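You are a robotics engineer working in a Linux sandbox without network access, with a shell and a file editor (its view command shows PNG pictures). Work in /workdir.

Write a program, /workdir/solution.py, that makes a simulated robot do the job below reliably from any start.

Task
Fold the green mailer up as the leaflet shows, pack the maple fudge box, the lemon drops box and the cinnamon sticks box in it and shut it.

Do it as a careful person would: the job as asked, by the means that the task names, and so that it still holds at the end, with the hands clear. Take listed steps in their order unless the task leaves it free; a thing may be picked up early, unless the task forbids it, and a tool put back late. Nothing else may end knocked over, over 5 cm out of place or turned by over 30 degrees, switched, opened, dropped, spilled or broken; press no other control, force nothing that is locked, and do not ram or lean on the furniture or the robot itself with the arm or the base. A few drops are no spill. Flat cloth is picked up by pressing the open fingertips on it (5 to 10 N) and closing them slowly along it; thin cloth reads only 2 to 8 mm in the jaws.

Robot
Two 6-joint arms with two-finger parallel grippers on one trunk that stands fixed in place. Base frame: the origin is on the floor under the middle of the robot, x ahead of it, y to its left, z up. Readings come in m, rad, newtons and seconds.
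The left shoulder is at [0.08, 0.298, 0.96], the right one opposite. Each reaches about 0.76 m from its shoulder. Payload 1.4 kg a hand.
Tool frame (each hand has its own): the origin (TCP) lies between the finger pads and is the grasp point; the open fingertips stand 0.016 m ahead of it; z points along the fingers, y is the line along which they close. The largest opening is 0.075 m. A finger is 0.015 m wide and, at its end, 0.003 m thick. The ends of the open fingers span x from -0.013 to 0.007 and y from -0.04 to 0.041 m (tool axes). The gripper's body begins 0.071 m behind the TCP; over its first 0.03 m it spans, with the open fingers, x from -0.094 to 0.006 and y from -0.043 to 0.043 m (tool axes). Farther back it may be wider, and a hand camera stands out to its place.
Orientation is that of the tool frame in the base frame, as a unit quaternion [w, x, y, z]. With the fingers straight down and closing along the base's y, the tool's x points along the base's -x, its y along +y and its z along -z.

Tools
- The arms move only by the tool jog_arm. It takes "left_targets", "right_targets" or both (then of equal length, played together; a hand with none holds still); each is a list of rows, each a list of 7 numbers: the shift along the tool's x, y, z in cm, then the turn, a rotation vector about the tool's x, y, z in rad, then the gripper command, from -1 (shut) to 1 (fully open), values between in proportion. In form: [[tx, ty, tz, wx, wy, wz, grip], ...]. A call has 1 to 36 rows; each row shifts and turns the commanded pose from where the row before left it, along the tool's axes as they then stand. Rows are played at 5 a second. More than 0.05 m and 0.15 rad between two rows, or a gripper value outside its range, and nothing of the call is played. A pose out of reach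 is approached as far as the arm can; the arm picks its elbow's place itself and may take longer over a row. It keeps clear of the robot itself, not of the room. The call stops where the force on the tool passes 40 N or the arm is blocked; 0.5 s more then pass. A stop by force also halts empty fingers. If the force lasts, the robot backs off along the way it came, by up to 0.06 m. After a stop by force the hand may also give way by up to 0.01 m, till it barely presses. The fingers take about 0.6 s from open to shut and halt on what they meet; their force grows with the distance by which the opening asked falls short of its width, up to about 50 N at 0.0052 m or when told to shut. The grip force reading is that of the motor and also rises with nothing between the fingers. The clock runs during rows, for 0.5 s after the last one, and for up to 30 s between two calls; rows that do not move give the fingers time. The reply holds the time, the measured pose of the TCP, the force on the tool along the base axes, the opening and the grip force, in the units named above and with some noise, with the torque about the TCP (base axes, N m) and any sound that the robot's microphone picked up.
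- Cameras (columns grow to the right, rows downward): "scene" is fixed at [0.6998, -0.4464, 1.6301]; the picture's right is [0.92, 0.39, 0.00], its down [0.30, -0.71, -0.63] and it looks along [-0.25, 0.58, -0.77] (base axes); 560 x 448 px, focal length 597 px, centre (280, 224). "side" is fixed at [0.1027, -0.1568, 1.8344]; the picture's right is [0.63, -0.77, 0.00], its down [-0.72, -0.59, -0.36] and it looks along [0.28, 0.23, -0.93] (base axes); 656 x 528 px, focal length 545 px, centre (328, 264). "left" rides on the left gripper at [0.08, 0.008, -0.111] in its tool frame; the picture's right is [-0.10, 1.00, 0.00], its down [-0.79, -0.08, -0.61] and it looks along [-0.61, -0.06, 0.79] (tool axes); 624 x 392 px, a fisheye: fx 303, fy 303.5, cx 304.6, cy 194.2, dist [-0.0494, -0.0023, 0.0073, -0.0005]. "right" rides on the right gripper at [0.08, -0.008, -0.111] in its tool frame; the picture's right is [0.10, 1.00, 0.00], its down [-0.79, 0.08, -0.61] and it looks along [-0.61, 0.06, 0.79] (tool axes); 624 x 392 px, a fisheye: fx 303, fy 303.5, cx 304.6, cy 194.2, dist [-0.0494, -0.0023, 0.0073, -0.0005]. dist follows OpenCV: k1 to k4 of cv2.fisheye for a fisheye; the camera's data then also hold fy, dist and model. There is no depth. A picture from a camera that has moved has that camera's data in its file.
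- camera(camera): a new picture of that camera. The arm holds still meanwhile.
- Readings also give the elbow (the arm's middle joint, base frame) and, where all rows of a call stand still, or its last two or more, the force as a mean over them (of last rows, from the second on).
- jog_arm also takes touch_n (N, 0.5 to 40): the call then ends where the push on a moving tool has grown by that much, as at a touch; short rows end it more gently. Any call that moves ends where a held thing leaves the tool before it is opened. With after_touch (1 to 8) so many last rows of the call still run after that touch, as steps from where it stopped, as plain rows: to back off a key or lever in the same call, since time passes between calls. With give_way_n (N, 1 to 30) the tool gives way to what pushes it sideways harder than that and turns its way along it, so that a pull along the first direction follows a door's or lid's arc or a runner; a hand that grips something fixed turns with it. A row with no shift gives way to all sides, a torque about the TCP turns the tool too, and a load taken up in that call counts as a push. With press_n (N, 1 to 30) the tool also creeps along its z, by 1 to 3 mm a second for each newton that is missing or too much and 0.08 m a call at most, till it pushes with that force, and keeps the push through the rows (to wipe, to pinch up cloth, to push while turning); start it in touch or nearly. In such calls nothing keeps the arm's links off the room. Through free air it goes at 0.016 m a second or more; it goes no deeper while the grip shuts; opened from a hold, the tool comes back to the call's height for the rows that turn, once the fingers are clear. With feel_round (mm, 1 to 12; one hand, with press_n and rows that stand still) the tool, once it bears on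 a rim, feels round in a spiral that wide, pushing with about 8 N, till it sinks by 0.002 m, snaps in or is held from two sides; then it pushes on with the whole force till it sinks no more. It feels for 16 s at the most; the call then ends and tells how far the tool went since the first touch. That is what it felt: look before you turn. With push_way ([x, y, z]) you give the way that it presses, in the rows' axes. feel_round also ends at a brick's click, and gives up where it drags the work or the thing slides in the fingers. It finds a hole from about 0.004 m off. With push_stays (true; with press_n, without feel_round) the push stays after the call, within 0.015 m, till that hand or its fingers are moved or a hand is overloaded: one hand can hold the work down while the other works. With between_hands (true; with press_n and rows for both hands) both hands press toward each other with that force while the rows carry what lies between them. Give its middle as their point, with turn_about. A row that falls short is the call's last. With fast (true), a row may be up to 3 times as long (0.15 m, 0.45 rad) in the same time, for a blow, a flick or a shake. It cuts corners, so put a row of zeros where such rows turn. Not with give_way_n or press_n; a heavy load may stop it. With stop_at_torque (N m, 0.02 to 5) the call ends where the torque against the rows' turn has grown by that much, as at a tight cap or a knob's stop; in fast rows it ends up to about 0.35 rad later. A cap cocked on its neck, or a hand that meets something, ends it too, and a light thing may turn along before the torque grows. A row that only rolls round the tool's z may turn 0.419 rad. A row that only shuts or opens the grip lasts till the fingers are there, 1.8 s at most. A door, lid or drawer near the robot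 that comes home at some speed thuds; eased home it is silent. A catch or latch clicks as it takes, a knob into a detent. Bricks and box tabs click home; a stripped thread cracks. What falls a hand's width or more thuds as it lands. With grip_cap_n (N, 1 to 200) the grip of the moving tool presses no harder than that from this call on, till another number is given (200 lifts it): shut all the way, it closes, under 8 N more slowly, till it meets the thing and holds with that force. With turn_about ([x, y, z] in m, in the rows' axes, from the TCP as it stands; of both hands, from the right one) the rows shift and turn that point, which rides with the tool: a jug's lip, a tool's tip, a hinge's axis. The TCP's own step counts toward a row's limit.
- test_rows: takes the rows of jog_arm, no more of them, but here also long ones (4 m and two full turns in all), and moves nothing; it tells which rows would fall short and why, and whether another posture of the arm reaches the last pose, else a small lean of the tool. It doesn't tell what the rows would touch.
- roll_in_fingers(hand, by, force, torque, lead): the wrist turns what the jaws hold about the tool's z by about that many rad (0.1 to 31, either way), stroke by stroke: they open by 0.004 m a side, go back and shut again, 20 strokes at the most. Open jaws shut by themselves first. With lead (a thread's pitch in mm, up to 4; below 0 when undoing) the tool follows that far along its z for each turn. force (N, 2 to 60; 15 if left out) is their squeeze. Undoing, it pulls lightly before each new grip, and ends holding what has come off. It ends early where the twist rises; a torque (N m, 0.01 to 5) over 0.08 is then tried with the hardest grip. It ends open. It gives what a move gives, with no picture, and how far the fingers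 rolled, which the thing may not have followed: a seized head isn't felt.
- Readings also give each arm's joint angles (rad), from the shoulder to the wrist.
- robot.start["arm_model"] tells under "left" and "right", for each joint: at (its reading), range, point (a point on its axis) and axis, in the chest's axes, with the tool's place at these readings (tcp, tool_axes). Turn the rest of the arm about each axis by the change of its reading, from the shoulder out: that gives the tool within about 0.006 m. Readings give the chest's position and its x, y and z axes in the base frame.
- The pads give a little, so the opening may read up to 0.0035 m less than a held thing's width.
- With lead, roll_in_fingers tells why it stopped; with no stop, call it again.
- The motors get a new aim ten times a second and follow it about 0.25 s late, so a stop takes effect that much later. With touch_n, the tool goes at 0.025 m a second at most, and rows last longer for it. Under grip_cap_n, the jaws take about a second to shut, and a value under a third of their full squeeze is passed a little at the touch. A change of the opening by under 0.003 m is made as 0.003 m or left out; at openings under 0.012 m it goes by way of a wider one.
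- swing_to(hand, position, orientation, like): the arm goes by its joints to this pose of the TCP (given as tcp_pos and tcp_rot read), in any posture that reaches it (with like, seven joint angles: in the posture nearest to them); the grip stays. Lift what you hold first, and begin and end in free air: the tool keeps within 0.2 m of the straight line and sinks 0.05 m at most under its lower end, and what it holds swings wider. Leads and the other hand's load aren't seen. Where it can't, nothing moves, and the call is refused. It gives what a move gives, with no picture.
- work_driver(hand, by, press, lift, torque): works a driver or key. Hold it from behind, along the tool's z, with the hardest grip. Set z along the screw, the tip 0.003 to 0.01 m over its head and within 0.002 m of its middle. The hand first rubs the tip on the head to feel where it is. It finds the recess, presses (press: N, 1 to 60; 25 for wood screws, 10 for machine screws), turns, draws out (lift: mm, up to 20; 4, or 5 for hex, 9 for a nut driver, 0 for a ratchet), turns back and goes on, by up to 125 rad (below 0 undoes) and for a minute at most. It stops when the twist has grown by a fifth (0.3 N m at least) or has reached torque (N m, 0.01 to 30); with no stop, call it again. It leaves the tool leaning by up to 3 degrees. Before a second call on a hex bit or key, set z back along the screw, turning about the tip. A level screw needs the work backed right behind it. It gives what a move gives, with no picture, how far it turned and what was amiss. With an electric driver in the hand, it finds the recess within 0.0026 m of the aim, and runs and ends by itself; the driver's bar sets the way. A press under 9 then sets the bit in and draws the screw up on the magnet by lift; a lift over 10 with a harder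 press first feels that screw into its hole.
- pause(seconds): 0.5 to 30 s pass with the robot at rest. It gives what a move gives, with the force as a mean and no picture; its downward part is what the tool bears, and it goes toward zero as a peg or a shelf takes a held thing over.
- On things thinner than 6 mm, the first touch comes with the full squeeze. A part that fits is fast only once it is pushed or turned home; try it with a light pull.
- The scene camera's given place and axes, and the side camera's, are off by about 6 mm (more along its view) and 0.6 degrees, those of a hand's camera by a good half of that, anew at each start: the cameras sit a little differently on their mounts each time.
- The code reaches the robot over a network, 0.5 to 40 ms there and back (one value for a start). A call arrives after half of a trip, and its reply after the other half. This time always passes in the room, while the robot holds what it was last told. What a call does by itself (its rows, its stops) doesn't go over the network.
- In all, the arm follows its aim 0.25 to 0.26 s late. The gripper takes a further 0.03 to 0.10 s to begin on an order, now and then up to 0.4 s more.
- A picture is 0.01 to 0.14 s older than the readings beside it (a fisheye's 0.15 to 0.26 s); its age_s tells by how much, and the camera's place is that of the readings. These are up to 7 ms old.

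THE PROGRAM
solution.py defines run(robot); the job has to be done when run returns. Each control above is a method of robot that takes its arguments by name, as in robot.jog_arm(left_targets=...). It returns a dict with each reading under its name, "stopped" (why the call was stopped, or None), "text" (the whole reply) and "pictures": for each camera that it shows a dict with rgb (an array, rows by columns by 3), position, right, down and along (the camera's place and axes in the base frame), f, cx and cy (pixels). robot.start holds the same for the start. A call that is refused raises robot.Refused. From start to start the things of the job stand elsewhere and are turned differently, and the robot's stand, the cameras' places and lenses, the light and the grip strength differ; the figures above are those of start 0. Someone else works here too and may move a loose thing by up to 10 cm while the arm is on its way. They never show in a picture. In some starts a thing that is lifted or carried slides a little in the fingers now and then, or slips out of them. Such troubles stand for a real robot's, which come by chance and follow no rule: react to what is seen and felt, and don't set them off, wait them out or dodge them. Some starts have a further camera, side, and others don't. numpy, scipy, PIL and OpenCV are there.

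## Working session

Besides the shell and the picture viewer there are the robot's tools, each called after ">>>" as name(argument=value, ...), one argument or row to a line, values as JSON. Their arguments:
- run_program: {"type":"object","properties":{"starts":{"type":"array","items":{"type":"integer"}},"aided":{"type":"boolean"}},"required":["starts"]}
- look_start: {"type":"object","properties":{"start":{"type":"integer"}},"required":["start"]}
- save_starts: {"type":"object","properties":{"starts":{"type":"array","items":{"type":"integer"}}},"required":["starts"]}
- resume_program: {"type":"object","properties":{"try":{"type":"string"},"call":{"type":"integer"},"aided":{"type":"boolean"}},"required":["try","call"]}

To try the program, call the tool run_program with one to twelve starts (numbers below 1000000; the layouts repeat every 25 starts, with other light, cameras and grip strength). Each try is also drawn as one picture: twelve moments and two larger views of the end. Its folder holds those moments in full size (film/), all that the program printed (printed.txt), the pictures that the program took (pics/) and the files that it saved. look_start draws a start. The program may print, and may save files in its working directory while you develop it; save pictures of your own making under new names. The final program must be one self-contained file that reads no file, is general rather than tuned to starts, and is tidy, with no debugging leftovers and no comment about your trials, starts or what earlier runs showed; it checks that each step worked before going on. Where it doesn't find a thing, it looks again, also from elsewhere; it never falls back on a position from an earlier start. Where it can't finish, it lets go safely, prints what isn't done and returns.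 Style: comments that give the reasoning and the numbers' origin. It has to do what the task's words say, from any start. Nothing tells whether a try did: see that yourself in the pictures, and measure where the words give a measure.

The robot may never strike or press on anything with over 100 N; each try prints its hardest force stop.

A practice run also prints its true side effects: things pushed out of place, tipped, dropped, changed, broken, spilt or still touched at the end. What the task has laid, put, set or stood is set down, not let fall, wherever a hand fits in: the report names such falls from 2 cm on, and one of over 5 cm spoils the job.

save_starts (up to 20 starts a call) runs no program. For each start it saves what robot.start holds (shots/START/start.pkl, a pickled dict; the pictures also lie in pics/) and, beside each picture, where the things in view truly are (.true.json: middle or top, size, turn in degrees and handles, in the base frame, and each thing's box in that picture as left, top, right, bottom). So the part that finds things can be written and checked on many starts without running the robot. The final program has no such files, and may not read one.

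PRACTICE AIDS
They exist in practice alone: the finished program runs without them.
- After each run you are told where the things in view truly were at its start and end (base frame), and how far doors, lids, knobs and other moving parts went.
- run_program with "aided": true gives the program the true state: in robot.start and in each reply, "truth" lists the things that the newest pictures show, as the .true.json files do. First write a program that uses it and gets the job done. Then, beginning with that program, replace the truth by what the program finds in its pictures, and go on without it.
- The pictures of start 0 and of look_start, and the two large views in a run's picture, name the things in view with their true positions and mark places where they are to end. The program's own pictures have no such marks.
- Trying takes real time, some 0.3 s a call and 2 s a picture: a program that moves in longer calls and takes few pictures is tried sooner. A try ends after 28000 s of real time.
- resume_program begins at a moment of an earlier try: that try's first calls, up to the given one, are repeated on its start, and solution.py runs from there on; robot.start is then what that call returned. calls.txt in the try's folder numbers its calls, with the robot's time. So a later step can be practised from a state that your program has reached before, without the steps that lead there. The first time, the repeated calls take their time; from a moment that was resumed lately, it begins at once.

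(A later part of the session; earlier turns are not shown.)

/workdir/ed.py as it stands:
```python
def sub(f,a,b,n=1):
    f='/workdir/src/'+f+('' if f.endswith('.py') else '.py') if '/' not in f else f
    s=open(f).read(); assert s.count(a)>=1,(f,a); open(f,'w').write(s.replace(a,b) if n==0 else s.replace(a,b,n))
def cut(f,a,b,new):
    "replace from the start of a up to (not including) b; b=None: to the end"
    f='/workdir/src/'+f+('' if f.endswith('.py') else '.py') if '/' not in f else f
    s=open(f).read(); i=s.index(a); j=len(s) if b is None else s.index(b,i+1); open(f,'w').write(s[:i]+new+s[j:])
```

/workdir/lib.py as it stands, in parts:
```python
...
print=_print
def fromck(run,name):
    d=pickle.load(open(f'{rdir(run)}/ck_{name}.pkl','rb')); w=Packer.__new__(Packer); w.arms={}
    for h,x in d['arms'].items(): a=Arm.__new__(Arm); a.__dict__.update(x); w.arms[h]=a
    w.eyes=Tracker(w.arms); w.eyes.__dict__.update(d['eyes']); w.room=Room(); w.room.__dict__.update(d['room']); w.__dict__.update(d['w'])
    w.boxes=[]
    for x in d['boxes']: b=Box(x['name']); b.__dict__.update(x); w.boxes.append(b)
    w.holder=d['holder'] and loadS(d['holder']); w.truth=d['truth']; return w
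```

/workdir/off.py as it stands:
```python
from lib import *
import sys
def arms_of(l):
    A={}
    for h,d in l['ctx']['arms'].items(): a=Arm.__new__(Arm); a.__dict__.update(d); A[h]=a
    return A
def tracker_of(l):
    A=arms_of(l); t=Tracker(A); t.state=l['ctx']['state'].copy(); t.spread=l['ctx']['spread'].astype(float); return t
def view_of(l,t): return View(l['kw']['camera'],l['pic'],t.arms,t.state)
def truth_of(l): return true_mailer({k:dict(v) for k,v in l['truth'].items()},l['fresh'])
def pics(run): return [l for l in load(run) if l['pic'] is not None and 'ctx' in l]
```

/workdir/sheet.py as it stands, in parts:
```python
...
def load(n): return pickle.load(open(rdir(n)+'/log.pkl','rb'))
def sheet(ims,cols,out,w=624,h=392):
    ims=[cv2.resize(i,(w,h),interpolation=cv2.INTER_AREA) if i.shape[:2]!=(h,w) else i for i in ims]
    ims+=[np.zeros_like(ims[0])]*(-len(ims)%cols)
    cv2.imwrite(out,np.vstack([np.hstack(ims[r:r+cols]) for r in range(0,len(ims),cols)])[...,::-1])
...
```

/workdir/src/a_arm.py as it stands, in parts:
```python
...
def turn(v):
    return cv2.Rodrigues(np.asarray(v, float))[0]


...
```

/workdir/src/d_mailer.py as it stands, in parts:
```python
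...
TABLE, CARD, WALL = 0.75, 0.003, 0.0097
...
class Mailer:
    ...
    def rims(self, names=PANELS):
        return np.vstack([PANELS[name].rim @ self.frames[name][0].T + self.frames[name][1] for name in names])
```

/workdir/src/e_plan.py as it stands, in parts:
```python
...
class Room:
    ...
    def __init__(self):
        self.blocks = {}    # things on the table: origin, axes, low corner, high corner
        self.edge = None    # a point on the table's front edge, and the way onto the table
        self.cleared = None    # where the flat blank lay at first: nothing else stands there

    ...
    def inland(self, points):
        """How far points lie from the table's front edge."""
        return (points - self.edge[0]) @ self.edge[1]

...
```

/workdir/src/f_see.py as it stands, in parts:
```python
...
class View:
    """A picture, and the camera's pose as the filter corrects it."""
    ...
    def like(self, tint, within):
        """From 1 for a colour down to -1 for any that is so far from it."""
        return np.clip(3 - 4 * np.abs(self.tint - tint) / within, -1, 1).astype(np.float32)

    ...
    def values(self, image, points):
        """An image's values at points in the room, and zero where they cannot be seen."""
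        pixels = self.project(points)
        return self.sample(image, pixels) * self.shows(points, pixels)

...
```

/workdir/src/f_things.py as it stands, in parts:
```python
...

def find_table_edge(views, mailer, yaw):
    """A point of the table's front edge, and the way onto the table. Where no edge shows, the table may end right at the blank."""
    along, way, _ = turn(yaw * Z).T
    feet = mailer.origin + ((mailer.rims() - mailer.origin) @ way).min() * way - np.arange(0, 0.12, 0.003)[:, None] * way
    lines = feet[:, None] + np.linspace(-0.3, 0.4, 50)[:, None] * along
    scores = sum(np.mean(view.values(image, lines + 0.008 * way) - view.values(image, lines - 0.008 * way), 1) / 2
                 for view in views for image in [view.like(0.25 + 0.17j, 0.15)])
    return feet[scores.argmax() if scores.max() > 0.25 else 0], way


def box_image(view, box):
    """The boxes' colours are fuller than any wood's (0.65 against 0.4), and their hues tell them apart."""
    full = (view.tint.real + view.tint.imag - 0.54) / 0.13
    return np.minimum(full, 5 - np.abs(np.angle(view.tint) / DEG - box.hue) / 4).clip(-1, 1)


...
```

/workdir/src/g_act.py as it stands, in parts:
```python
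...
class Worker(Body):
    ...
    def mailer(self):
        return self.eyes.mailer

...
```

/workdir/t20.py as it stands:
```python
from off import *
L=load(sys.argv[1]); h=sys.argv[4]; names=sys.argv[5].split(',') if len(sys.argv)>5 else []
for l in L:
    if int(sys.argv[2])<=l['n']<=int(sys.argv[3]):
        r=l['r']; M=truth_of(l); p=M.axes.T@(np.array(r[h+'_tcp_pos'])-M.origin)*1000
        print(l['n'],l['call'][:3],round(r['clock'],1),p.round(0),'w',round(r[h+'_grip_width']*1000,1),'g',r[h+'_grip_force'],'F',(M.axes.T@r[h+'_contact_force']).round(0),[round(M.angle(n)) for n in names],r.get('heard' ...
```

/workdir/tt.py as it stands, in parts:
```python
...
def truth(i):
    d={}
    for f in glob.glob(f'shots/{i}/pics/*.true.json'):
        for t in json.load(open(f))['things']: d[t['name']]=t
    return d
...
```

```bash
cd /workdir && python t20.py 60:17 616 625 left | cut -c1-80; ls -d runs/059*; ls runs/059_start4 | tr '\n' ' '; sed -n '/^class View/,/^RIM/p' src/f_see.py | head -110; grep -n "edge" src/*.py | grep -v "def \|#\|\"\"\"" | grep "room\|self.edge" | cut -c1-160; grep -n edge feas.py
```

```text
616 jog 827.9 [-89 -24 49] w 8.7 g 36.6 F [0 -1 8] []  
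617 jog 828.8 [-89 -24 49] w 8.7 g 37.2 F [0 0 9] []  
618 jog 829.7 [-89 -24 49] w 8.7 g 36.8 F [0 0 10] []  
619 jog 830.6 [-90 -24 49] w 8.7 g 36.9 F [1 1 8] []  
620 jog 831.5 [-90 -24 49] w 8.7 g 37.5 F [0 0 8] []  
621 jog 832.4 [-89 -25 49] w 8.7 g 37.0 F [-1 0 9] []  
622 jog 833.3 [-88 -24 49] w 9.0 g 38.0 F [-3 0 8] []  
623 jog 834.1 [-88 -24 49] w 9.0 g 38.3 F [-2 1 10] []  
624 jog 835.2 [-88 -24 49] w 9.0 g 38.1 F [-3 1 9] []  
625 jog 836.1 [-88 -24 49] w 9.0 g 38.0 F [-3 1 9] []  
runs/059_start0
runs/059_start1
runs/059_start11
runs/059_start13
runs/059_start2
runs/059_start23
runs/059_start3
runs/059_start4
runs/059_start5
runs/059_start6
runs/059_start7
runs/059_start9
calls.txt ck_F.pkl ck_calib.pkl ck_survey.pkl film film.png log.pkl notes.txt pics printed.txt solution.py class View:
    """A picture, and the camera's pose as the filter corrects it."""

    def __init__(self, name, picture, arms, state):
        self.name, self.data = name, picture
        r, g, b = np.moveaxis(gaussian_filter(picture['rgb'].astype(np.float32), (0.7, 0.7, 0)), -1, 0)
        self.light = (r + g + b) / 3
        self.excess = g - (r + b) / 2
        self.green = (g - r) / (self.light + 15)    # card about 0.4, grey 0, wood below 0
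        self.tint = (r - g + 1j * (g - b)) / (np.maximum(r, g) + 8)    # the colour without its brightness
        self.read = arms[name].seat if name in HANDS else camera_pose(picture)
        self.arms = {hand: (arm.q_read - arm.slack(), arm.width) for hand, arm in arms.items()}
        self.carried = arms[name].carried if name in HANDS else None
        self.place(state)
        self.depth = self.robot_depth()

    def like(self, tint, within):
        """From 1 for a colour down to -1 for any that is so far from it."""
        return np.clip(3 - 4 * np.abs(self.tint - tint) / within, -1, 1).astype(np.float32)

    def place(self, state):
        self.joints = {hand: q + state[LASTING[hand]] + state[PASSING[hand]] for hand, (q, _) in self.arms.items()}
        p, R = self.read
        if self.name in HANDS:
            self.tool = forward(self.name, self.joints[self.name])
            p, R = self.tool[0] + self.tool[1] @ p, self.tool[1] @ R
        mount = state[MOUNT[self.name]]
        self.eye, self.axes = p + R @ mount[:3], R @ turn(mount[3:])

    def project(self, points):
        d = self.data
        x, y, z = np.moveaxis((points - self.eye) @ self.axes, -1, 0)
        if 'dist' not in d:
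            z = np.maximum(z, 1e-3)
            return np.stack([d['cx'] + d['f'] * x / z, d['cy'] + d['f'] * y / z], -1)
        r = np.maximum(np.hypot(x, y), 1e-9)
        a = np.minimum(np.arctan2(r, z), 1.5)
        s = a * np.polyval([*d['dist'][::-1], 1], a * a) / r
        return np.stack([d['cx'] + d['f'] * x * s, d['cy'] + d['fy'] * y * s], -1)

    def rays(self, pixels):
        d = self.data
        u = (pixels - [d['cx'], d['cy']]) / [d['f'], d.get('fy', d['f'])]
        r = np.maximum(np.linalg.norm(u, axis=-1, keepdims=True), 1e-9)
        a = np.arctan(r)
        if 'dist' in d:
            for _ in range(6):
                a = r / np.polyval([*d['dist'][::-1], 1], a * a)
        return np.concatenate([u / r * np.sin(a), np.cos(a)], -1) @ self.axes.T

    def sample(self, image, pixels):
        return map_coordinates(image, [pixels[..., 1], pixels[..., 0]], order=1, mode='nearest')

    def robot_depth(self, pad=0.006):
        """For every fourth row and column, how far the view is free of the robot."""
        rows, columns = self.light.shape
        rays = self.rays(np.mgrid[:columns:4, :rows:4].T.astype(float))
        depth = np.where(rays @ self.axes[:, 2] > 0.5, 9.0, 0)    # a fisheye's picture ends at 60 degrees
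        for hand, q in self.joints.items():
            opening = self.arms[hand][1]
            centres, radii = arm_bulk(hand, q, opening)
            if hand == self.name:
                centres, radii = (a[len(HAND_BALLS):] for a in arm_balls(hand, q))
                p, R = self.tool[:2]
                mask = np.zeros((rows, columns), np.uint8)
                plate = np.array([[x, y, z] for x in (0.008, -0.094) for y in (-0.062, 0.062) for z in (-0.056, -0.097)])
                for part in (*np.split(finger_points(p, R, opening), 2), *(p + a @ R.T for a in (plate, self.carried) if a is not None)):
                    cv2.fillConvexPoly(mask, cv2.convexHull(self.project(part).astype(np.int32)), 1)
                mask[mask[:, columns // 2].argmax() if opening > 0.03 else rows * 5 // 6:] = 1
                depth[mask[::4, ::4] > 0] = 0
            along = rays @ (centres - self.eye).T
            met = (along > 0) & (dot(centres - self.eye, centres - self.eye) - along ** 2 < (radii + pad) ** 2)
            depth = np.minimum(depth, np.where(met, along - radii, 9).min(-1))
        for low, high in TRUNK:
            a, b = (np.array(low) - self.eye) / rays, (np.array(high) + pad - self.eye) / rays
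            enter, leave = np.minimum(a, b).max(-1), np.maximum(a, b).min(-1)
            depth = np.where((enter < leave) & (leave > 0), np.minimum(depth, enter), depth)
        return cv2.erode(depth, np.ones((3, 3), np.uint8))

    def shows(self, points, pixels=None):
        """Which points are in the picture and not behind the robot."""
        pixels = self.project(points) if pixels is None else pixels
        rows, columns = self.light.shape
        u, v = np.moveaxis(pixels, -1, 0)
        free = self.depth[np.clip(v + 2, 0, rows - 1).astype(int) // 4, np.clip(u + 2, 0, columns - 1).astype(int) // 4]
        return (u > 4) & (v > 4) & (u < columns - 5) & (v < rows - 5) & (dot(points - self.eye, points - self.eye) < np.maximum(free, 0) ** 2)

    def values(self, image, points):
        """An image's values at points in the room, and zero where they cannot be seen."""
        pixels = self.project(points)
        return self.sample(image, pixels) * self.shows(points, pixels)

    def covered(self, mailer):
        """A mask of the mailer, a little too large."""
        mask = np.zeros(self.light.shape, np.uint8)
        for name in PANELS:
            cv2.fillConvexPoly(mask, cv2.convexHull(self.project(mailer.rims([name])).clip(-999, 1999).astype(np.int32)), 1)
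        return cv2.dilate(mask, np.ones((9, 9), np.uint8))

    def distance(self, mailer, pixels):
        """How far each pixel's ray goes until it meets the card; infinite if it never does."""
        rays = self.rays(pixels)
        far = np.full(rays.shape[:-1], np.inf)
        for name, panel in PANELS.items():
            R, t = mailer.frames[name]
            walls = np.vstack([panel.normals, Z, -Z]) @ R.T
            rate = walls @ rays.T + 1e-12
            ends = (np.r_[panel.limits + 1e-4, CARD / 2, CARD / 2] - walls @ (self.eye - t))[:, None] / rate
            enter, leave = np.where(rate < 0, ends, 0).max(0), np.where(rate > 0, ends, np.inf).min(0)
            far = np.where((0 < enter) & (enter < leave), np.minimum(far, enter), far)
src/d_mailer.py:36:        self.edges = np.roll(self.corners, -1, 0) - self.corners
src/d_mailer.py:38:        normals = unit(np.cross(self.edges, Z))
src/d_mailer.py:42:                              for a, e in zip(self.corners, self.edges)])
src/e_plan.py:77:        return (points - self.edge[0]) @ self.edge[1]
src/f_see.py:170:    Against the room the card's green ends. Against other card, a cut edge that faces
src/f_see.py:192:        self.pixels, self.panel, self.edge, self.kind = view.project(self.points), panel[keep], RIM[keep, 1].astype(int), (line + 2 * step)[kee
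src/l_watch.py:64:        self.room.edge = find_table_edge(views, mailer, board[2] + np.pi * round((leaflet[2] - board[2]) / np.pi))
10:    r.edge=(o+R@[0,-.19,0],R@Y); return r
```

```bash
cd /workdir && python - <<'E'
from ed import *
cut('f_things.py',"def find_table_edge(","def box_image",'''def find_table_edges(views, mailer, yaw):
    """The table's front, left and right edge, each as a point and the way onto the table."""
    images = [view.like(0.25 + 0.17j, 0.15) for view in views]    # its dark wood
    right, back, _ = turn(yaw * Z).T

    def edge(way, reach, along, first, last):
        feet = mailer.origin + ((mailer.rims() - mailer.origin) @ way).min() * way - np.arange(0, reach, 0.003)[:, None] * way
        lines = feet[:, None] + np.linspace(first, last, 50)[:, None] * along
        scores = sum(np.mean(view.values(image, lines + 0.008 * way) - view.values(image, lines - 0.008 * way), 1) / 2 for view, image in zip(views, images))
        print('edge', scores.max().round(2), scores.argmax() * 3, scores[np.abs(np.arange(len(scores)) - scores.argmax()) > 6].max().round(2))    #D
        return feet[scores.argmax() if scores.max() > 0.25 else 0], way
    front = edge(back, 0.12, right, -0.3, 0.4)    # where no edge shows, the table may end right at the blank
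    depth = (front[0] - mailer.origin) @ back
    return [front, *(edge(way, 0.6, back, depth, depth + 0.55) for way in (right, -right))]


''')
sub('l_watch.py',"self.room.edge = find_table_edge(","self.room.edges = find_table_edges(")
sub('e_plan.py',"        self.edge = None    # a point on the table's front edge, and the way onto the table","        self.edges = []    # of the table: a point, and the way onto the table")
sub('e_plan.py','''        """How far points lie from the table's front edge."""
        return (points - self.edge[0]) @ self.edge[1]''','''        """How far points lie from the table's edges."""
        return np.min([(points - point) @ way for point, way in self.edges], 0)''')
sub('./feas.py',"r.edge=(o+R@[0,-.19,0],R@Y)","r.edges=[(o+R@[0,-.19,0],R@Y),(o+R@[-.85,0,0],R@X),(o+R@[.2,0,0],-R@X)]")
E
cat > t21.py <<'E'
from off import *
import glob
ims=[]
for d in sorted(glob.glob('runs/059_*'))+glob.glob('runs/060_start17')+glob.glob('runs/060_start8'):
    run=d[6:8]+':'+d.split('start')[1]; w=fromck(run,'calib'); n=pickle.load(open(d+'/ck_calib.pkl','rb'))['n']
    V=[View(l['kw']['camera'],l['pic'],arms_of(l),w.eyes.state) for l in pics(run) if l['n']<=n]
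    o,ax,_,_=w.room.blocks['board']; yaw=np.arctan2(*w.room.edge[1][1::-1])-np.pi/2; R=turn(yaw*Z); lem=np.array(w.truth['lemon drops box']['centre'])
    out=[]; _p=print; import builtins
    globals()['print']=lambda *a:out.append(a[1:]); find_table_edges.__globals__['print']=globals()['print']
    E=find_table_edges(V,w.mailer,yaw); globals()['print']=_p; find_table_edges.__globals__['print']=_p
    print(run,len(V),'mailer u',round((w.mailer.origin-lem)@R[:,0],2),'v',round((E[0][0]-lem)@R[:,1],3),'u',round((E[1][0]-lem)@R[:,0],3),round((E[2][0]-lem)@R[:,0],3),[tuple(map(float,o)) for o in out])
    if run in('59:4','59:7','59:0','59:9'):
        g=np.mgrid[0.55:-0.35:-0.004,-1.1:0.4:0.004]; P=lem*[1,1,0]+TABLE*Z+g[1][...,None]*R[:,0]+g[0][...,None]*R[:,1]
        s=sum(v.values(v.like(0.25+0.17j,0.15),P) for v in V); ims.append(cv2.cvtColor(np.clip(128+40*s,0,255).astype(np.uint8),cv2.COLOR_GRAY2RGB))
sheet(ims,2,'v/s.png',562,338)
E
OMP_NUM_THREADS=1 python t21.py
```

```text
59:0 6 mailer u -0.4 v -0.201 u -0.861 0.182 [(1.3899999856948853, 45.0, 0.14000000059604645), (0.6600000262260437, 216.0, 0.20000000298023224), (1.899999976158142, 336.0, 0.7699999809265137)]
59:1 6 mailer u -0.38 v -0.194 u -0.855 0.198 [(1.7400000095367432, 36.0, 0.25), (0.7400000095367432, 231.0, 0.14000000059604645), (2.2699999809265137, 330.0, 0.699999988079071)]
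59:11 6 mailer u -0.35 v -0.168 u -0.858 0.201 [(0.27000001072883606, 42.0, 0.15000000596046448), (1.590000033378601, 261.0, 0.3700000047683716), (1.5099999904632568, 306.0, 0.6299999952316284)]
59:13 6 mailer u -0.36 v -0.193 u -0.855 0.194 [(1.0199999809265137, 27.0, 0.30000001192092896), (0.36000001430511475, 255.0, 0.07999999821186066), (0.9700000286102295, 321.0, 0.75)]
59:2 6 mailer u -0.37 v -0.2 u -0.867 0.178 [(0.7200000286102295, 27.0, 0.07000000029802322), (0.5099999904632568, 252.0, 0.27000001072883606), (1.2100000381469727, 306.0, 0.3499999940395355)]
59:23 6 mailer u -0.32 v -0.193 u -0.85 0.201 [(1.659999966621399, 45.0, 0.3499999940395355), (0.8899999856948853, 288.0, 0.2199999988079071), (2.7100000381469727, 282.0, 1.0099999904632568)]
59:3 6 mailer u -0.38 v -0.191 u -0.856 0.19 [(1.4800000190734863, 75.0, 0.20000000298023224), (0.5699999928474426, 237.0, 0.2199999988079071), (2.2300000190734863, 327.0, 0.5699999928474426)]
59:4 6 mailer u -0.39 v -0.195 u -0.866 0.184 [(1.5199999809265137, 36.0, 0.10000000149011612), (1.5800000429153442, 228.0, 0.46000000834465027), (1.4800000190734863, 330.0, 0.7200000286102295)]
59:5 6 mailer u -0.37 v -0.197 u -0.609 0.19 [(1.7100000381469727, 33.0, 0.11999999731779099), (0.15000000596046448, 249.0, 0.12999999523162842), (2.4800000190734863, 312.0, 0.6299999952316284)]
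59:6 6 mailer u -0.39 v -0.193 u -0.862 0.191 [(1.8899999856948853, 42.0, 0.28999999165534973), (0.5600000023841858, 225.0, 0.25999999046325684), (1.4299999475479126, 342.0, 0.6000000238418579)]
59:7 6 mailer u -0.36 v -0.202 u -0.867 0.184 [(1.4700000286102295, 48.0, 0.4000000059604645), (0.6499999761581421, 264.0, 0.6499999761581421), (1.309999942779541, 300.0, 0.7099999785423279)]
59:9 6 mailer u -0.42 v -0.188 u -0.889 0.181 [(0.7699999809265137, 33.0, 0.4099999964237213), (1.399999976158142, 219.0, 0.8299999833106995), (1.4800000190734863, 360.0, 0.6200000047683716)]
60:17 6 mailer u -0.43 v -0.19 u -0.866 0.181 [(1.7599999904632568, 24.0, 0.15000000596046448), (0.7300000190734863, 192.0, 0.10999999940395355), (2.299999952316284, 372.0, 0.7799999713897705)]
60:8 6 mailer u -0.33 v -0.192 u -0.859 0.192 [(1.9600000381469727, 48.0, 0.23999999463558197), (0.6100000143051147, 288.0, 0.6000000238418579), (2.0399999618530273, 279.0, 0.6100000143051147)]
```

View /workdir/v/s.png

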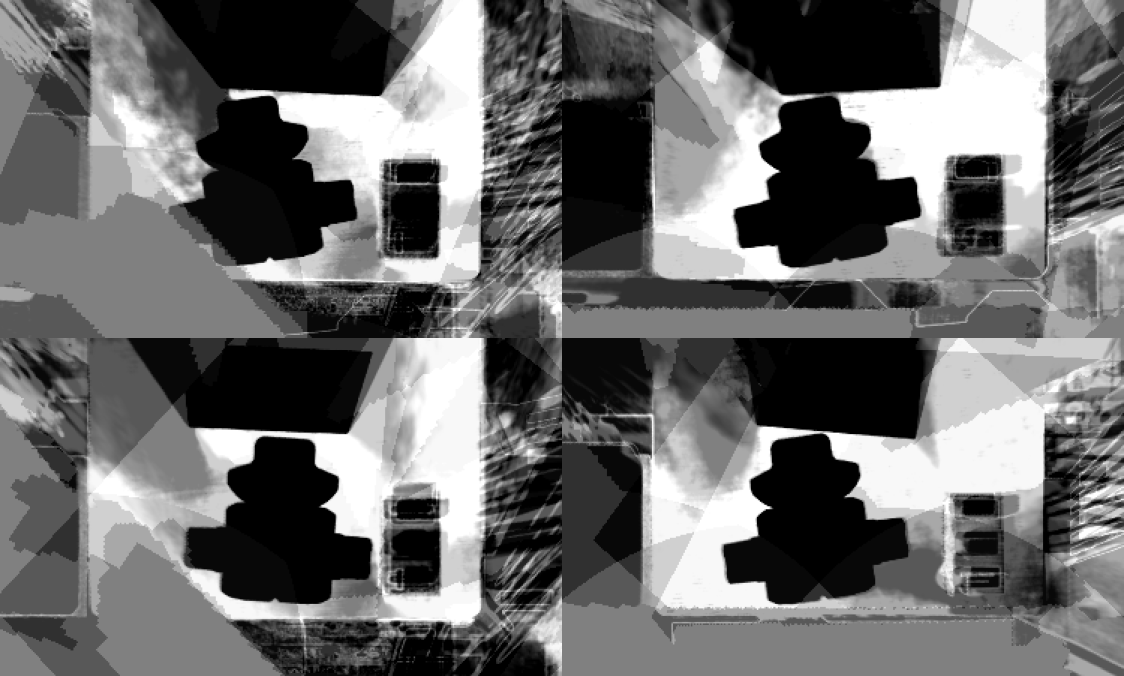

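```bash
cd /workdir && wc -l src/*.py && cat mk.sh x_run.py src/dbg.py && cat lib.py
```

```text
   115 src/a_arm.py
   174 src/b_move.py
    52 src/c_shape.py
   116 src/d_mailer.py
   127 src/dbg.py
   326 src/e_plan.py
   409 src/f_see.py
   121 src/f_things.py
   117 src/g_act.py
   199 src/h_jobs.py
    87 src/i_pack.py
    76 src/j_shut.py
   136 src/k_folds.py
   189 src/l_watch.py
   290 src/m_hands.py
    91 src/n_job.py
  2625 total
# usage: mk.sh exp.py [run[:start] ckptname]
cd /workdir; cat src/[a-w]_*.py src/dbg.py $1 > solution.py
if [ -n "$2" ]; then D=$(python -c "from sheet import rdir;print(rdir('$2'))"); echo "CK='$(base64 -w0 $D/ck_$3.pkl)'" >> solution.py; grep "CKPT $3 " $D/notes.txt; fi
python -c "import ast;ast.parse(open('solution.py').read())"
def verr(w,st):
    t=tm(w.robot); m=Mailer(st[MAILER]); fr=LOG[-1]['fresh']; ab=lambda n:n.replace('front ear ','fe').replace('back ear ','be').replace(' ','')
    return str(((m.place-t.place)*[1e3,1e3,1/DEG]).round())+' '+' '.join(f"{ab(n)}:{t.angle(n):.0f}>{m.angle(n):.0f}" for n in CREASES if abs(t.angle(n)-m.angle(n))>4 and tname(n) in fr and n[:3]!='top')
def judged(w,k,f,main):
    if w.robot.truth: say(f"   {w.robot.n} see{k} {f.found.sum()}/{len(f.found)}{'' if f.matches else ' NO'}{'' if all(map(f.sure_of,main)) else ' ??'}",[f'{n} {f.state[INDEX[n]]/DEG:.0f}' for n in main],verr(w,f.state),'|',angs(w.robot))
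    else: say(f"   {w.robot.n} see{k} {f.found.sum()}/{len(f.found)}{'' if f.matches else ' NO'}{'' if all(map(f.sure_of,main)) else ' ??'}",[f'{n} {f.state[INDEX[n]]/DEG:.0f}' for n in main])
def aimed(w,box,score,p):
    if not w.robot.truth: return
    b=true_box(w.robot.truth,box.name); say('     aim',round(score,2),((p-b.place)[:2]*1000).round(1),round(((p[2]-b.place[2])/DEG+90)%180-90,1))
Watcher.judged,Watcher.aimed=judged,aimed
_check,_inspect,_locate=Watcher.check,Watcher.inspect,Watcher.locate
def check(w,views):
    h=views[0].name; rel=lambda:loc(w,w.arms[h].pose()[0]); b=rel(); ok=_check(w,views); say('   look',w.robot.n,h,len(views),'' if ok else 'NO MATCH',(rel()-b).round(0),verr(w,w.eyes.state) if w.robot.truth else ''); return ok
def inspect(w,hand,result):
    w.info=dict(before=w.eyes.state.copy(),result=result); _inspect(w,hand,result); w.info=None
def locate(w,box):
    w.info=dict(box=box.name); _locate(w,box); w.info=None
    if w.robot.truth: b=true_box(w.robot.truth,box.name); say('    ',w.robot.n,box.name,box.packed,'true',loc(w,np.r_[b.place[:2],b.bottom]),round((b.place[2]-w.mailer.yaw)/DEG),'tilt',w.robot.truth[box.name+' box']['tilt'],'err',((box.place-b.place)[:2]*1000).round())
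Watcher.check,Watcher.inspect,Watcher.locate=check,inspect,locate
def main(w): whole(w)

import pickle
np.set_printoptions(precision=3, suppress=True, linewidth=200, formatter={'float':lambda v:f'{v:.4g}' if abs(v)>1e-4 else '0'})
LOG=[]; PREV={}
class Spy:
    def __init__(s,robot): s.robot=robot; s.start=robot.start; s.Refused=robot.Refused; s.last=robot.start; s.truth={}; s.note(robot.start); s.n=0; s.keys=set()
    def note(s,r):
        for t in r.get('truth') or []: s.truth[t['name']]=t
    def __getattr__(s,k):
        f=getattr(s.robot,k)
        def g(**kw):
            r=f(**kw); s.note(r); s.n+=1
            for a in r:
                if a not in s.start and a not in s.keys and a not in('taken','left_mean force','right_mean force') and not any(x in a for x in('allow a turn','stopped in','out of reach','stops so far')): say('  KEY',s.n,a[:60],str(r[a])[:80]); s.keys.update([a] if 'mean' in a or a in('stopped','text') else [])
            if 'left_tcp_pos' in r: s.last={a:b for a,b in r.items() if a not in('pictures','truth','text')}
            LOG.append(dict(call=k,n=s.n,kw=kw if k=='camera' else None,r=s.last,truth=dict(s.truth),fresh=[t['name'] for t in r.get('truth') or []],pic=r['pictures'][kw['camera']] if k=='camera' else None,text=r.get('text','')[-300:] if k!='camera' else ''))
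            return r
        return g
    def ang(s): return {k[13:]:t['now'] for k,t in s.truth.items() if 'now' in t and abs(t['now'])>0.3}
    def frame(s):
        m=s.truth['green mailer']; return np.array([*m['centre'][:2],0.75]),turn([0,0,m['yaw']*DEG])
def savelog(): pickle.dump(LOG,open('log.pkl','wb'))
def tname(n):
    s={'L':'left ','R':'right '}.get(n[-1],''); n=n[:-2] if s else n
    return 'green mailer '+s+{'front':'front wall','back':'back wall','tuck':'tuck flap','wing':'lid wing','outer':'outer wall','top':'wall top','inner':'inner wall'}.get(n,n)
def true_mailer(tr,fresh=None):
    m=tr['green mailer']; st=np.zeros(6+len(CREASES)); st[:2]=m['centre'][:2]; st[5]=m['yaw']*DEG
    for n in CREASES:
        if tname(n) in tr: st[INDEX[n]]=tr[tname(n)]['now']*DEG
    if fresh:
        ax=turn(st[5]*Z); get=lambda n,k:np.array(tr[tname(n)][k]); has=lambda n:tname(n) in fresh
        def el(n,sg):
            a=ax.T@get(n,'axis')*(-SIDES[n[-1]]); a=a*sg; return np.arctan2(a[2],a[1]*sg)
        for wall,sg in(('back',1),('front',-1)):
            for sd in 'LR':
                if not has(wall) and has(f'{wall} ear {sd}'): st[INDEX[wall]]=el(f'{wall} ear {sd}',sg)
        if not(has('back') or has('back ear L') or has('back ear R')) and has('lid'):
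            a=ax.T@(get('lid','pivot')-[*st[:2],TABLE+.0015]); st[INDEX['back']]=np.arctan2(a[2],a[1]-.0566)
        for sd in 'LR':
            if not has('lid') and has('wing '+sd): st[INDEX['lid']]=(el('wing '+sd,1)+1)%(2*np.pi)-1-st[INDEX['back']]
        for n in ('front','back','lid'):
            if not has(n): tr[tname(n)]={**tr.get(tname(n),{}),'now':round(st[INDEX[n]]/DEG,1)}
        M=Mailer(st); A=[];B=[]
        for n in CREASES:
            if tname(n) in fresh:
                P=PANELS[n]; R,t=M.frames[n]; v=t+R@(P.crease+P.axis*dot(P.middle-P.crease,P.axis))
                if n[:-2] in('outer','top','inner') or n in('front','back','lid','tuck'): A.append(v[:2]-st[:2]); B.append(np.array(tr[tname(n)]['pivot'][:2])-st[:2])
        if A:
            A=np.array(A);B=np.array(B); st[5]+=np.sum(A[:,0]*B[:,1]-A[:,1]*B[:,0])/(np.sum(A*A)+0.004)
    return Mailer(st)
def tm(robot): return true_mailer(robot.truth,LOG[-1]['fresh'] if LOG else [t['name'] for t in robot.start.get('truth') or []])
def angs(robot):
    t=tm(robot); fr=LOG[-1]['fresh'] if LOG else []; ab=lambda n:n.replace('front ear ','fe').replace('back ear ','be').replace(' ','')
    ch=[n for n in CREASES if abs(t.angle(n)-PREV.get(n,0))>1.5]; PREV.update({n:t.angle(n) for n in ch})
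    return ' '.join(f"{ab(n)}{'=' if tname(n) in fr else '~'}{t.angle(n):.0f}" for n in ch)+(f" TILT{robot.truth['green mailer']['tilt']}" if robot.truth['green mailer']['tilt']>1 else '')
def cmp(w,tag=''):
    t=tm(w.robot); m=w.mailer; fr=LOG[-1]['fresh']
    print(tag,'n',w.robot.n,'pose err',((m.state[:2]-t.state[:2])*1000).round(1),round((m.yaw-t.yaw)/DEG,1),{n:(round(t.angle(n),1),round(m.angle(n),1)) for n in CREASES if tname(n) in fr and abs(m.angle(n)-t.angle(n))>1.5})
def sync(w,pose=True):
    t=tm(w.robot)
    fr=LOG[-1]['fresh'] if LOG else [x['name'] for x in w.robot.start.get('truth') or []]
    for n in CREASES: w.eyes.expect({n:t.angle(n)},0.5 if tname(n) in fr else 4)
    if pose:
        for k,s in ((0,0.0007),(1,0.0007),(5,0.003)): w.eyes.reset(k,t.state[k],s)
def loc(w,p): m=w.mailer; return (m.axes.T@(p-m.origin)*1000).round(1)
NOTES=[]
def say(*a):
    NOTES.append(' '.join(map(str,a)))
_print=print
def print(*a,**k):
    say(*a)
    if str(a[0]).startswith(('While','FAILED','Trace','calls','Not','The')): _print(*a,**k)
def _note(w,tag,stroke,step):
    A=w.arms[stroke.hand]; ax=turn(stroke.place[2]*Z); extra=[]
    if 'green mailer' in w.robot.truth:
        t=tm(w.robot); m=w.mailer; extra=[angs(w.robot),*(['moved',mv.round(0)] if np.abs(mv:=np.r_[loc(w,t.origin)[:2],(t.yaw-m.yaw)/DEG]).max()>1.5 else [])]
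    say(f'  {w.robot.n} {tag}: off',(-ax.T@w.miss(stroke,step)*1000).round(0),*(['rot',ro.round(0)] if np.abs(ro:=ax.T@turn_of(A.pose()[1]@stroke.pose(step)[1].T)/DEG).max()>2.5 else []),*(['w',round(A.width*1000,1)] if A.width>0.0005 else []),'F',(ax.T@A.load).round(0),*(['Ft',ft.round(0)] if np.abs(ft:=ax.T@np.linalg.solve(jacobian(stroke.hand,A.q_read).T,A.trim*STIFFNESS)[:3]).max()>2.5 else []),*extra)
Worker.note=_note
_views=Worker.views
def _v(w,cameras):
    V=_views(w,cameras); import sys
    for v,l in zip(V,LOG[-len(V):]):
        l['ctx']=dict(by=[sys._getframe(k).f_code.co_name for k in (1,2,3)],arms={h:dict(a.__dict__) for h,a in w.arms.items()},state=w.eyes.state.copy(),spread=w.eyes.spread.astype(np.float32),held=w.holder and w.holder.hand,info=getattr(w,'info',None))
    return V
Worker.views=_v
def true_box(tr,n):
    b=Box(n); t=tr[n+' box']; b.place=np.array([*t['centre'][:2],t['yaw']*DEG]); b.bottom=t['centre'][2]-0.008; return b
def snap(w,*c):
    for n in c or ('scene',): w.picture(n)
def ckpt(w,name,**extra):
    d=dict(arms={h:dict(a.__dict__) for h,a in w.arms.items()},eyes={k:v for k,v in w.eyes.__dict__.items() if k!='arms'},room=dict(w.room.__dict__),truth=w.robot.truth,n=w.robot.n,extra=extra,
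           boxes=[dict(b.__dict__) for b in w.boxes],holder=w.holder and saveS(w.holder),w={k:v for k,v in w.__dict__.items() if k not in('robot','arms','eyes','room','reply','seen','boxes','holder')})
    pickle.dump(d,open(f'ck_{name}.pkl','wb')); say('CKPT',name,'call',w.robot.n,'clock',w.reply.get('clock'),'wall',round(time.time()-T0))
CK=None; T0=time.time()
def restore(w):
    import base64
    d=pickle.loads(base64.b64decode(CK))
    for h,a in w.arms.items(): a.__dict__.update(d['arms'][h])
    for b,x in zip(w.boxes,d['boxes']): b.__dict__.update(x)
    w.eyes.__dict__.update(d['eyes']); w.room.__dict__.update(d['room']); w.__dict__.update(d['w']); w.robot.truth={**d['truth'],**w.robot.truth}; w.robot.n=d['n']; w.holder=d['holder'] and loadS(d['holder'])
    return d['extra']
def run(robot):
    robot=Spy(robot); w=Packer(robot)
    try: main(w)
    except Failed as e: print('FAILED',e)
    except Exception:
        import traceback; print(traceback.format_exc())
    finally: print('calls',robot.n,'wall',round(time.time()-T0),'cpu',round(time.process_time())); savelog(); open('notes.txt','w').write('\n'.join(NOTES)+'\n')
def whole(w,until=None):
    T=[('survey',w.survey),('calib',w.calibrate)]
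    for s,folds in (('F',FRONT),('A',WALLS),('B',RIGHT_SIDE),('C',None),('D',LID)):
        if folds:
            T+=[(s,lambda f=folds:w.make_room_for(f))]+[(f'{s}{k}',lambda f=f,l=folds[k+1:]:w.make(f,l)) for k,f in enumerate(folds)]+[(s+'r',w.release)]
        else: T+=[(s,lambda:w.relocate(packing_places(w.room,w.mailer,w.boxes)))]+[(f'C{k}',lambda k=k:w.pack(w.boxes[k],k)) for k in range(3)]
    T+=[('end',lambda:[w.park(h) for h in HANDS])]
    at=restore(w)['at'] if CK else 'survey'
    for name,f in T[[n for n,_ in T].index(at):]:
        ckpt(w,name,at=name)
        if name==until: break
        f()
def saveS(S):
    return dict(hand=S.hand,R=S.R,tip=S.tip,shift=S.shift,place=S.place,score=S.score,steps=[{**vars(s),'mailer':s.mailer.state,'against':None} for s in S.steps])
def loadS(d):
    S=Stroke.__new__(Stroke); S.__dict__.update(d); S.steps=[Step(**{**s,'mailer':Mailer(s['mailer'])}) for s in d['steps']]; return S
VERBOSE=False
def need(ok):
    if not ok: raise Failed('need')
import glob as _g
for _f in sorted(_g.glob('/workdir/src/[a-w]_*.py'))+['/workdir/src/dbg.py']: exec(compile(open(_f).read(),_f,'exec'))
from tt import truth,start
from sheet import load,sheet,rdir
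def overlay(view,M,k=2):
    im=cv2.resize(view.data['rgb'],None,fx=k,fy=k,interpolation=cv2.INTER_CUBIC); e=Edges(view,M)
    o,fd=e.find(view,np.full(len(e.far),3.0))
    for u,f,g in zip(e.pixels,e.kind,fd): cv2.circle(im,(int((u[0]+.5)*k),int((u[1]+.5)*k)),2 if g else 3,[(255,0,255),(255,255,0),(0,255,255)][f] if g else (255,0,0),-1)
    return im
_JI=Job.__init__
def _ji(self,steps,options,tips,*a,**k):
    self.all=(options,np.broadcast_to(tips,(len(options),3))); _JI(self,steps,options,tips,*a,**k)
Job.__init__=_ji
def why(job,n=3):
    O,T=job.all; S=np.array([hand_room(*s.pose(O,T),s.opening,s.mailer,s.touch) for s in job.steps]); print('best per step',(S.max(1)*1000).round(0))
    for k in np.argsort(-S.min(0))[:n]:
        print(' z',O[k][:,2].round(2),'x',O[k][:,0].round(2),(S[:,k]*1000).round(0))
        s=job.steps[S[:,k].argmin()]; p,R=s.pose(O[k],T[k]); c=p+HAND_BALLS[:,:3]@R.T; f=finger_points(p,R,s.opening)
        out={}
        for nme in PANELS:
            a=(s.mailer.gap(c,[nme])-HAND_BALLS[:,3]); b=min(s.mailer.gap(f,[nme]).min(),finger_gap((s.mailer.rims([nme])-p)@R,s.opening).min())
            if a.min()<0.008: out[nme+' ball%d'%a.argmin()]=round(a.min()*1000)
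            if b<0.004: out[nme]=round(b*1000)
        print('   ',out,'table',round((f[:,2].min()-TABLE)*1000),round(((c[:,2]-HAND_BALLS[:,3]).min()-TABLE)*1000))
def reach(job,r,hand,P,n=2,rest=None):
    "per step: joint room (rad) and clearance (mm) of the best options"
    Q=np.array([inverse(hand,*to_room(P,p,R)) for p,R in job.poses]); J=joint_room(Q)
    C=np.array([r.clearance(hand,q,s.opening,rest,s.mailer,P) for q,s in zip(Q,job.steps)])
    for k in np.argsort(-C.min(0))[:n]:
        i=C[:,k].argmin(); print(hand,'z',job.options[k][:,2].round(2),'x',job.options[k][:,0].round(2),(C[:,k]*1000).round(0),'q',Q[i,k].round(2))
print=_print

def fromck(run,name):
    d=pickle.load(open(f'{rdir(run)}/ck_{name}.pkl','rb')); w=Packer.__new__(Packer); w.arms={}
    for h,x in d['arms'].items(): a=Arm.__new__(Arm); a.__dict__.update(x); w.arms[h]=a
    w.eyes=Tracker(w.arms); w.eyes.__dict__.update(d['eyes']); w.room=Room(); w.room.__dict__.update(d['room']); w.__dict__.update(d['w'])
    w.boxes=[]
    for x in d['boxes']: b=Box(x['name']); b.__dict__.update(x); w.boxes.append(b)
    w.holder=d['holder'] and loadS(d['holder']); w.truth=d['truth']; return w
```

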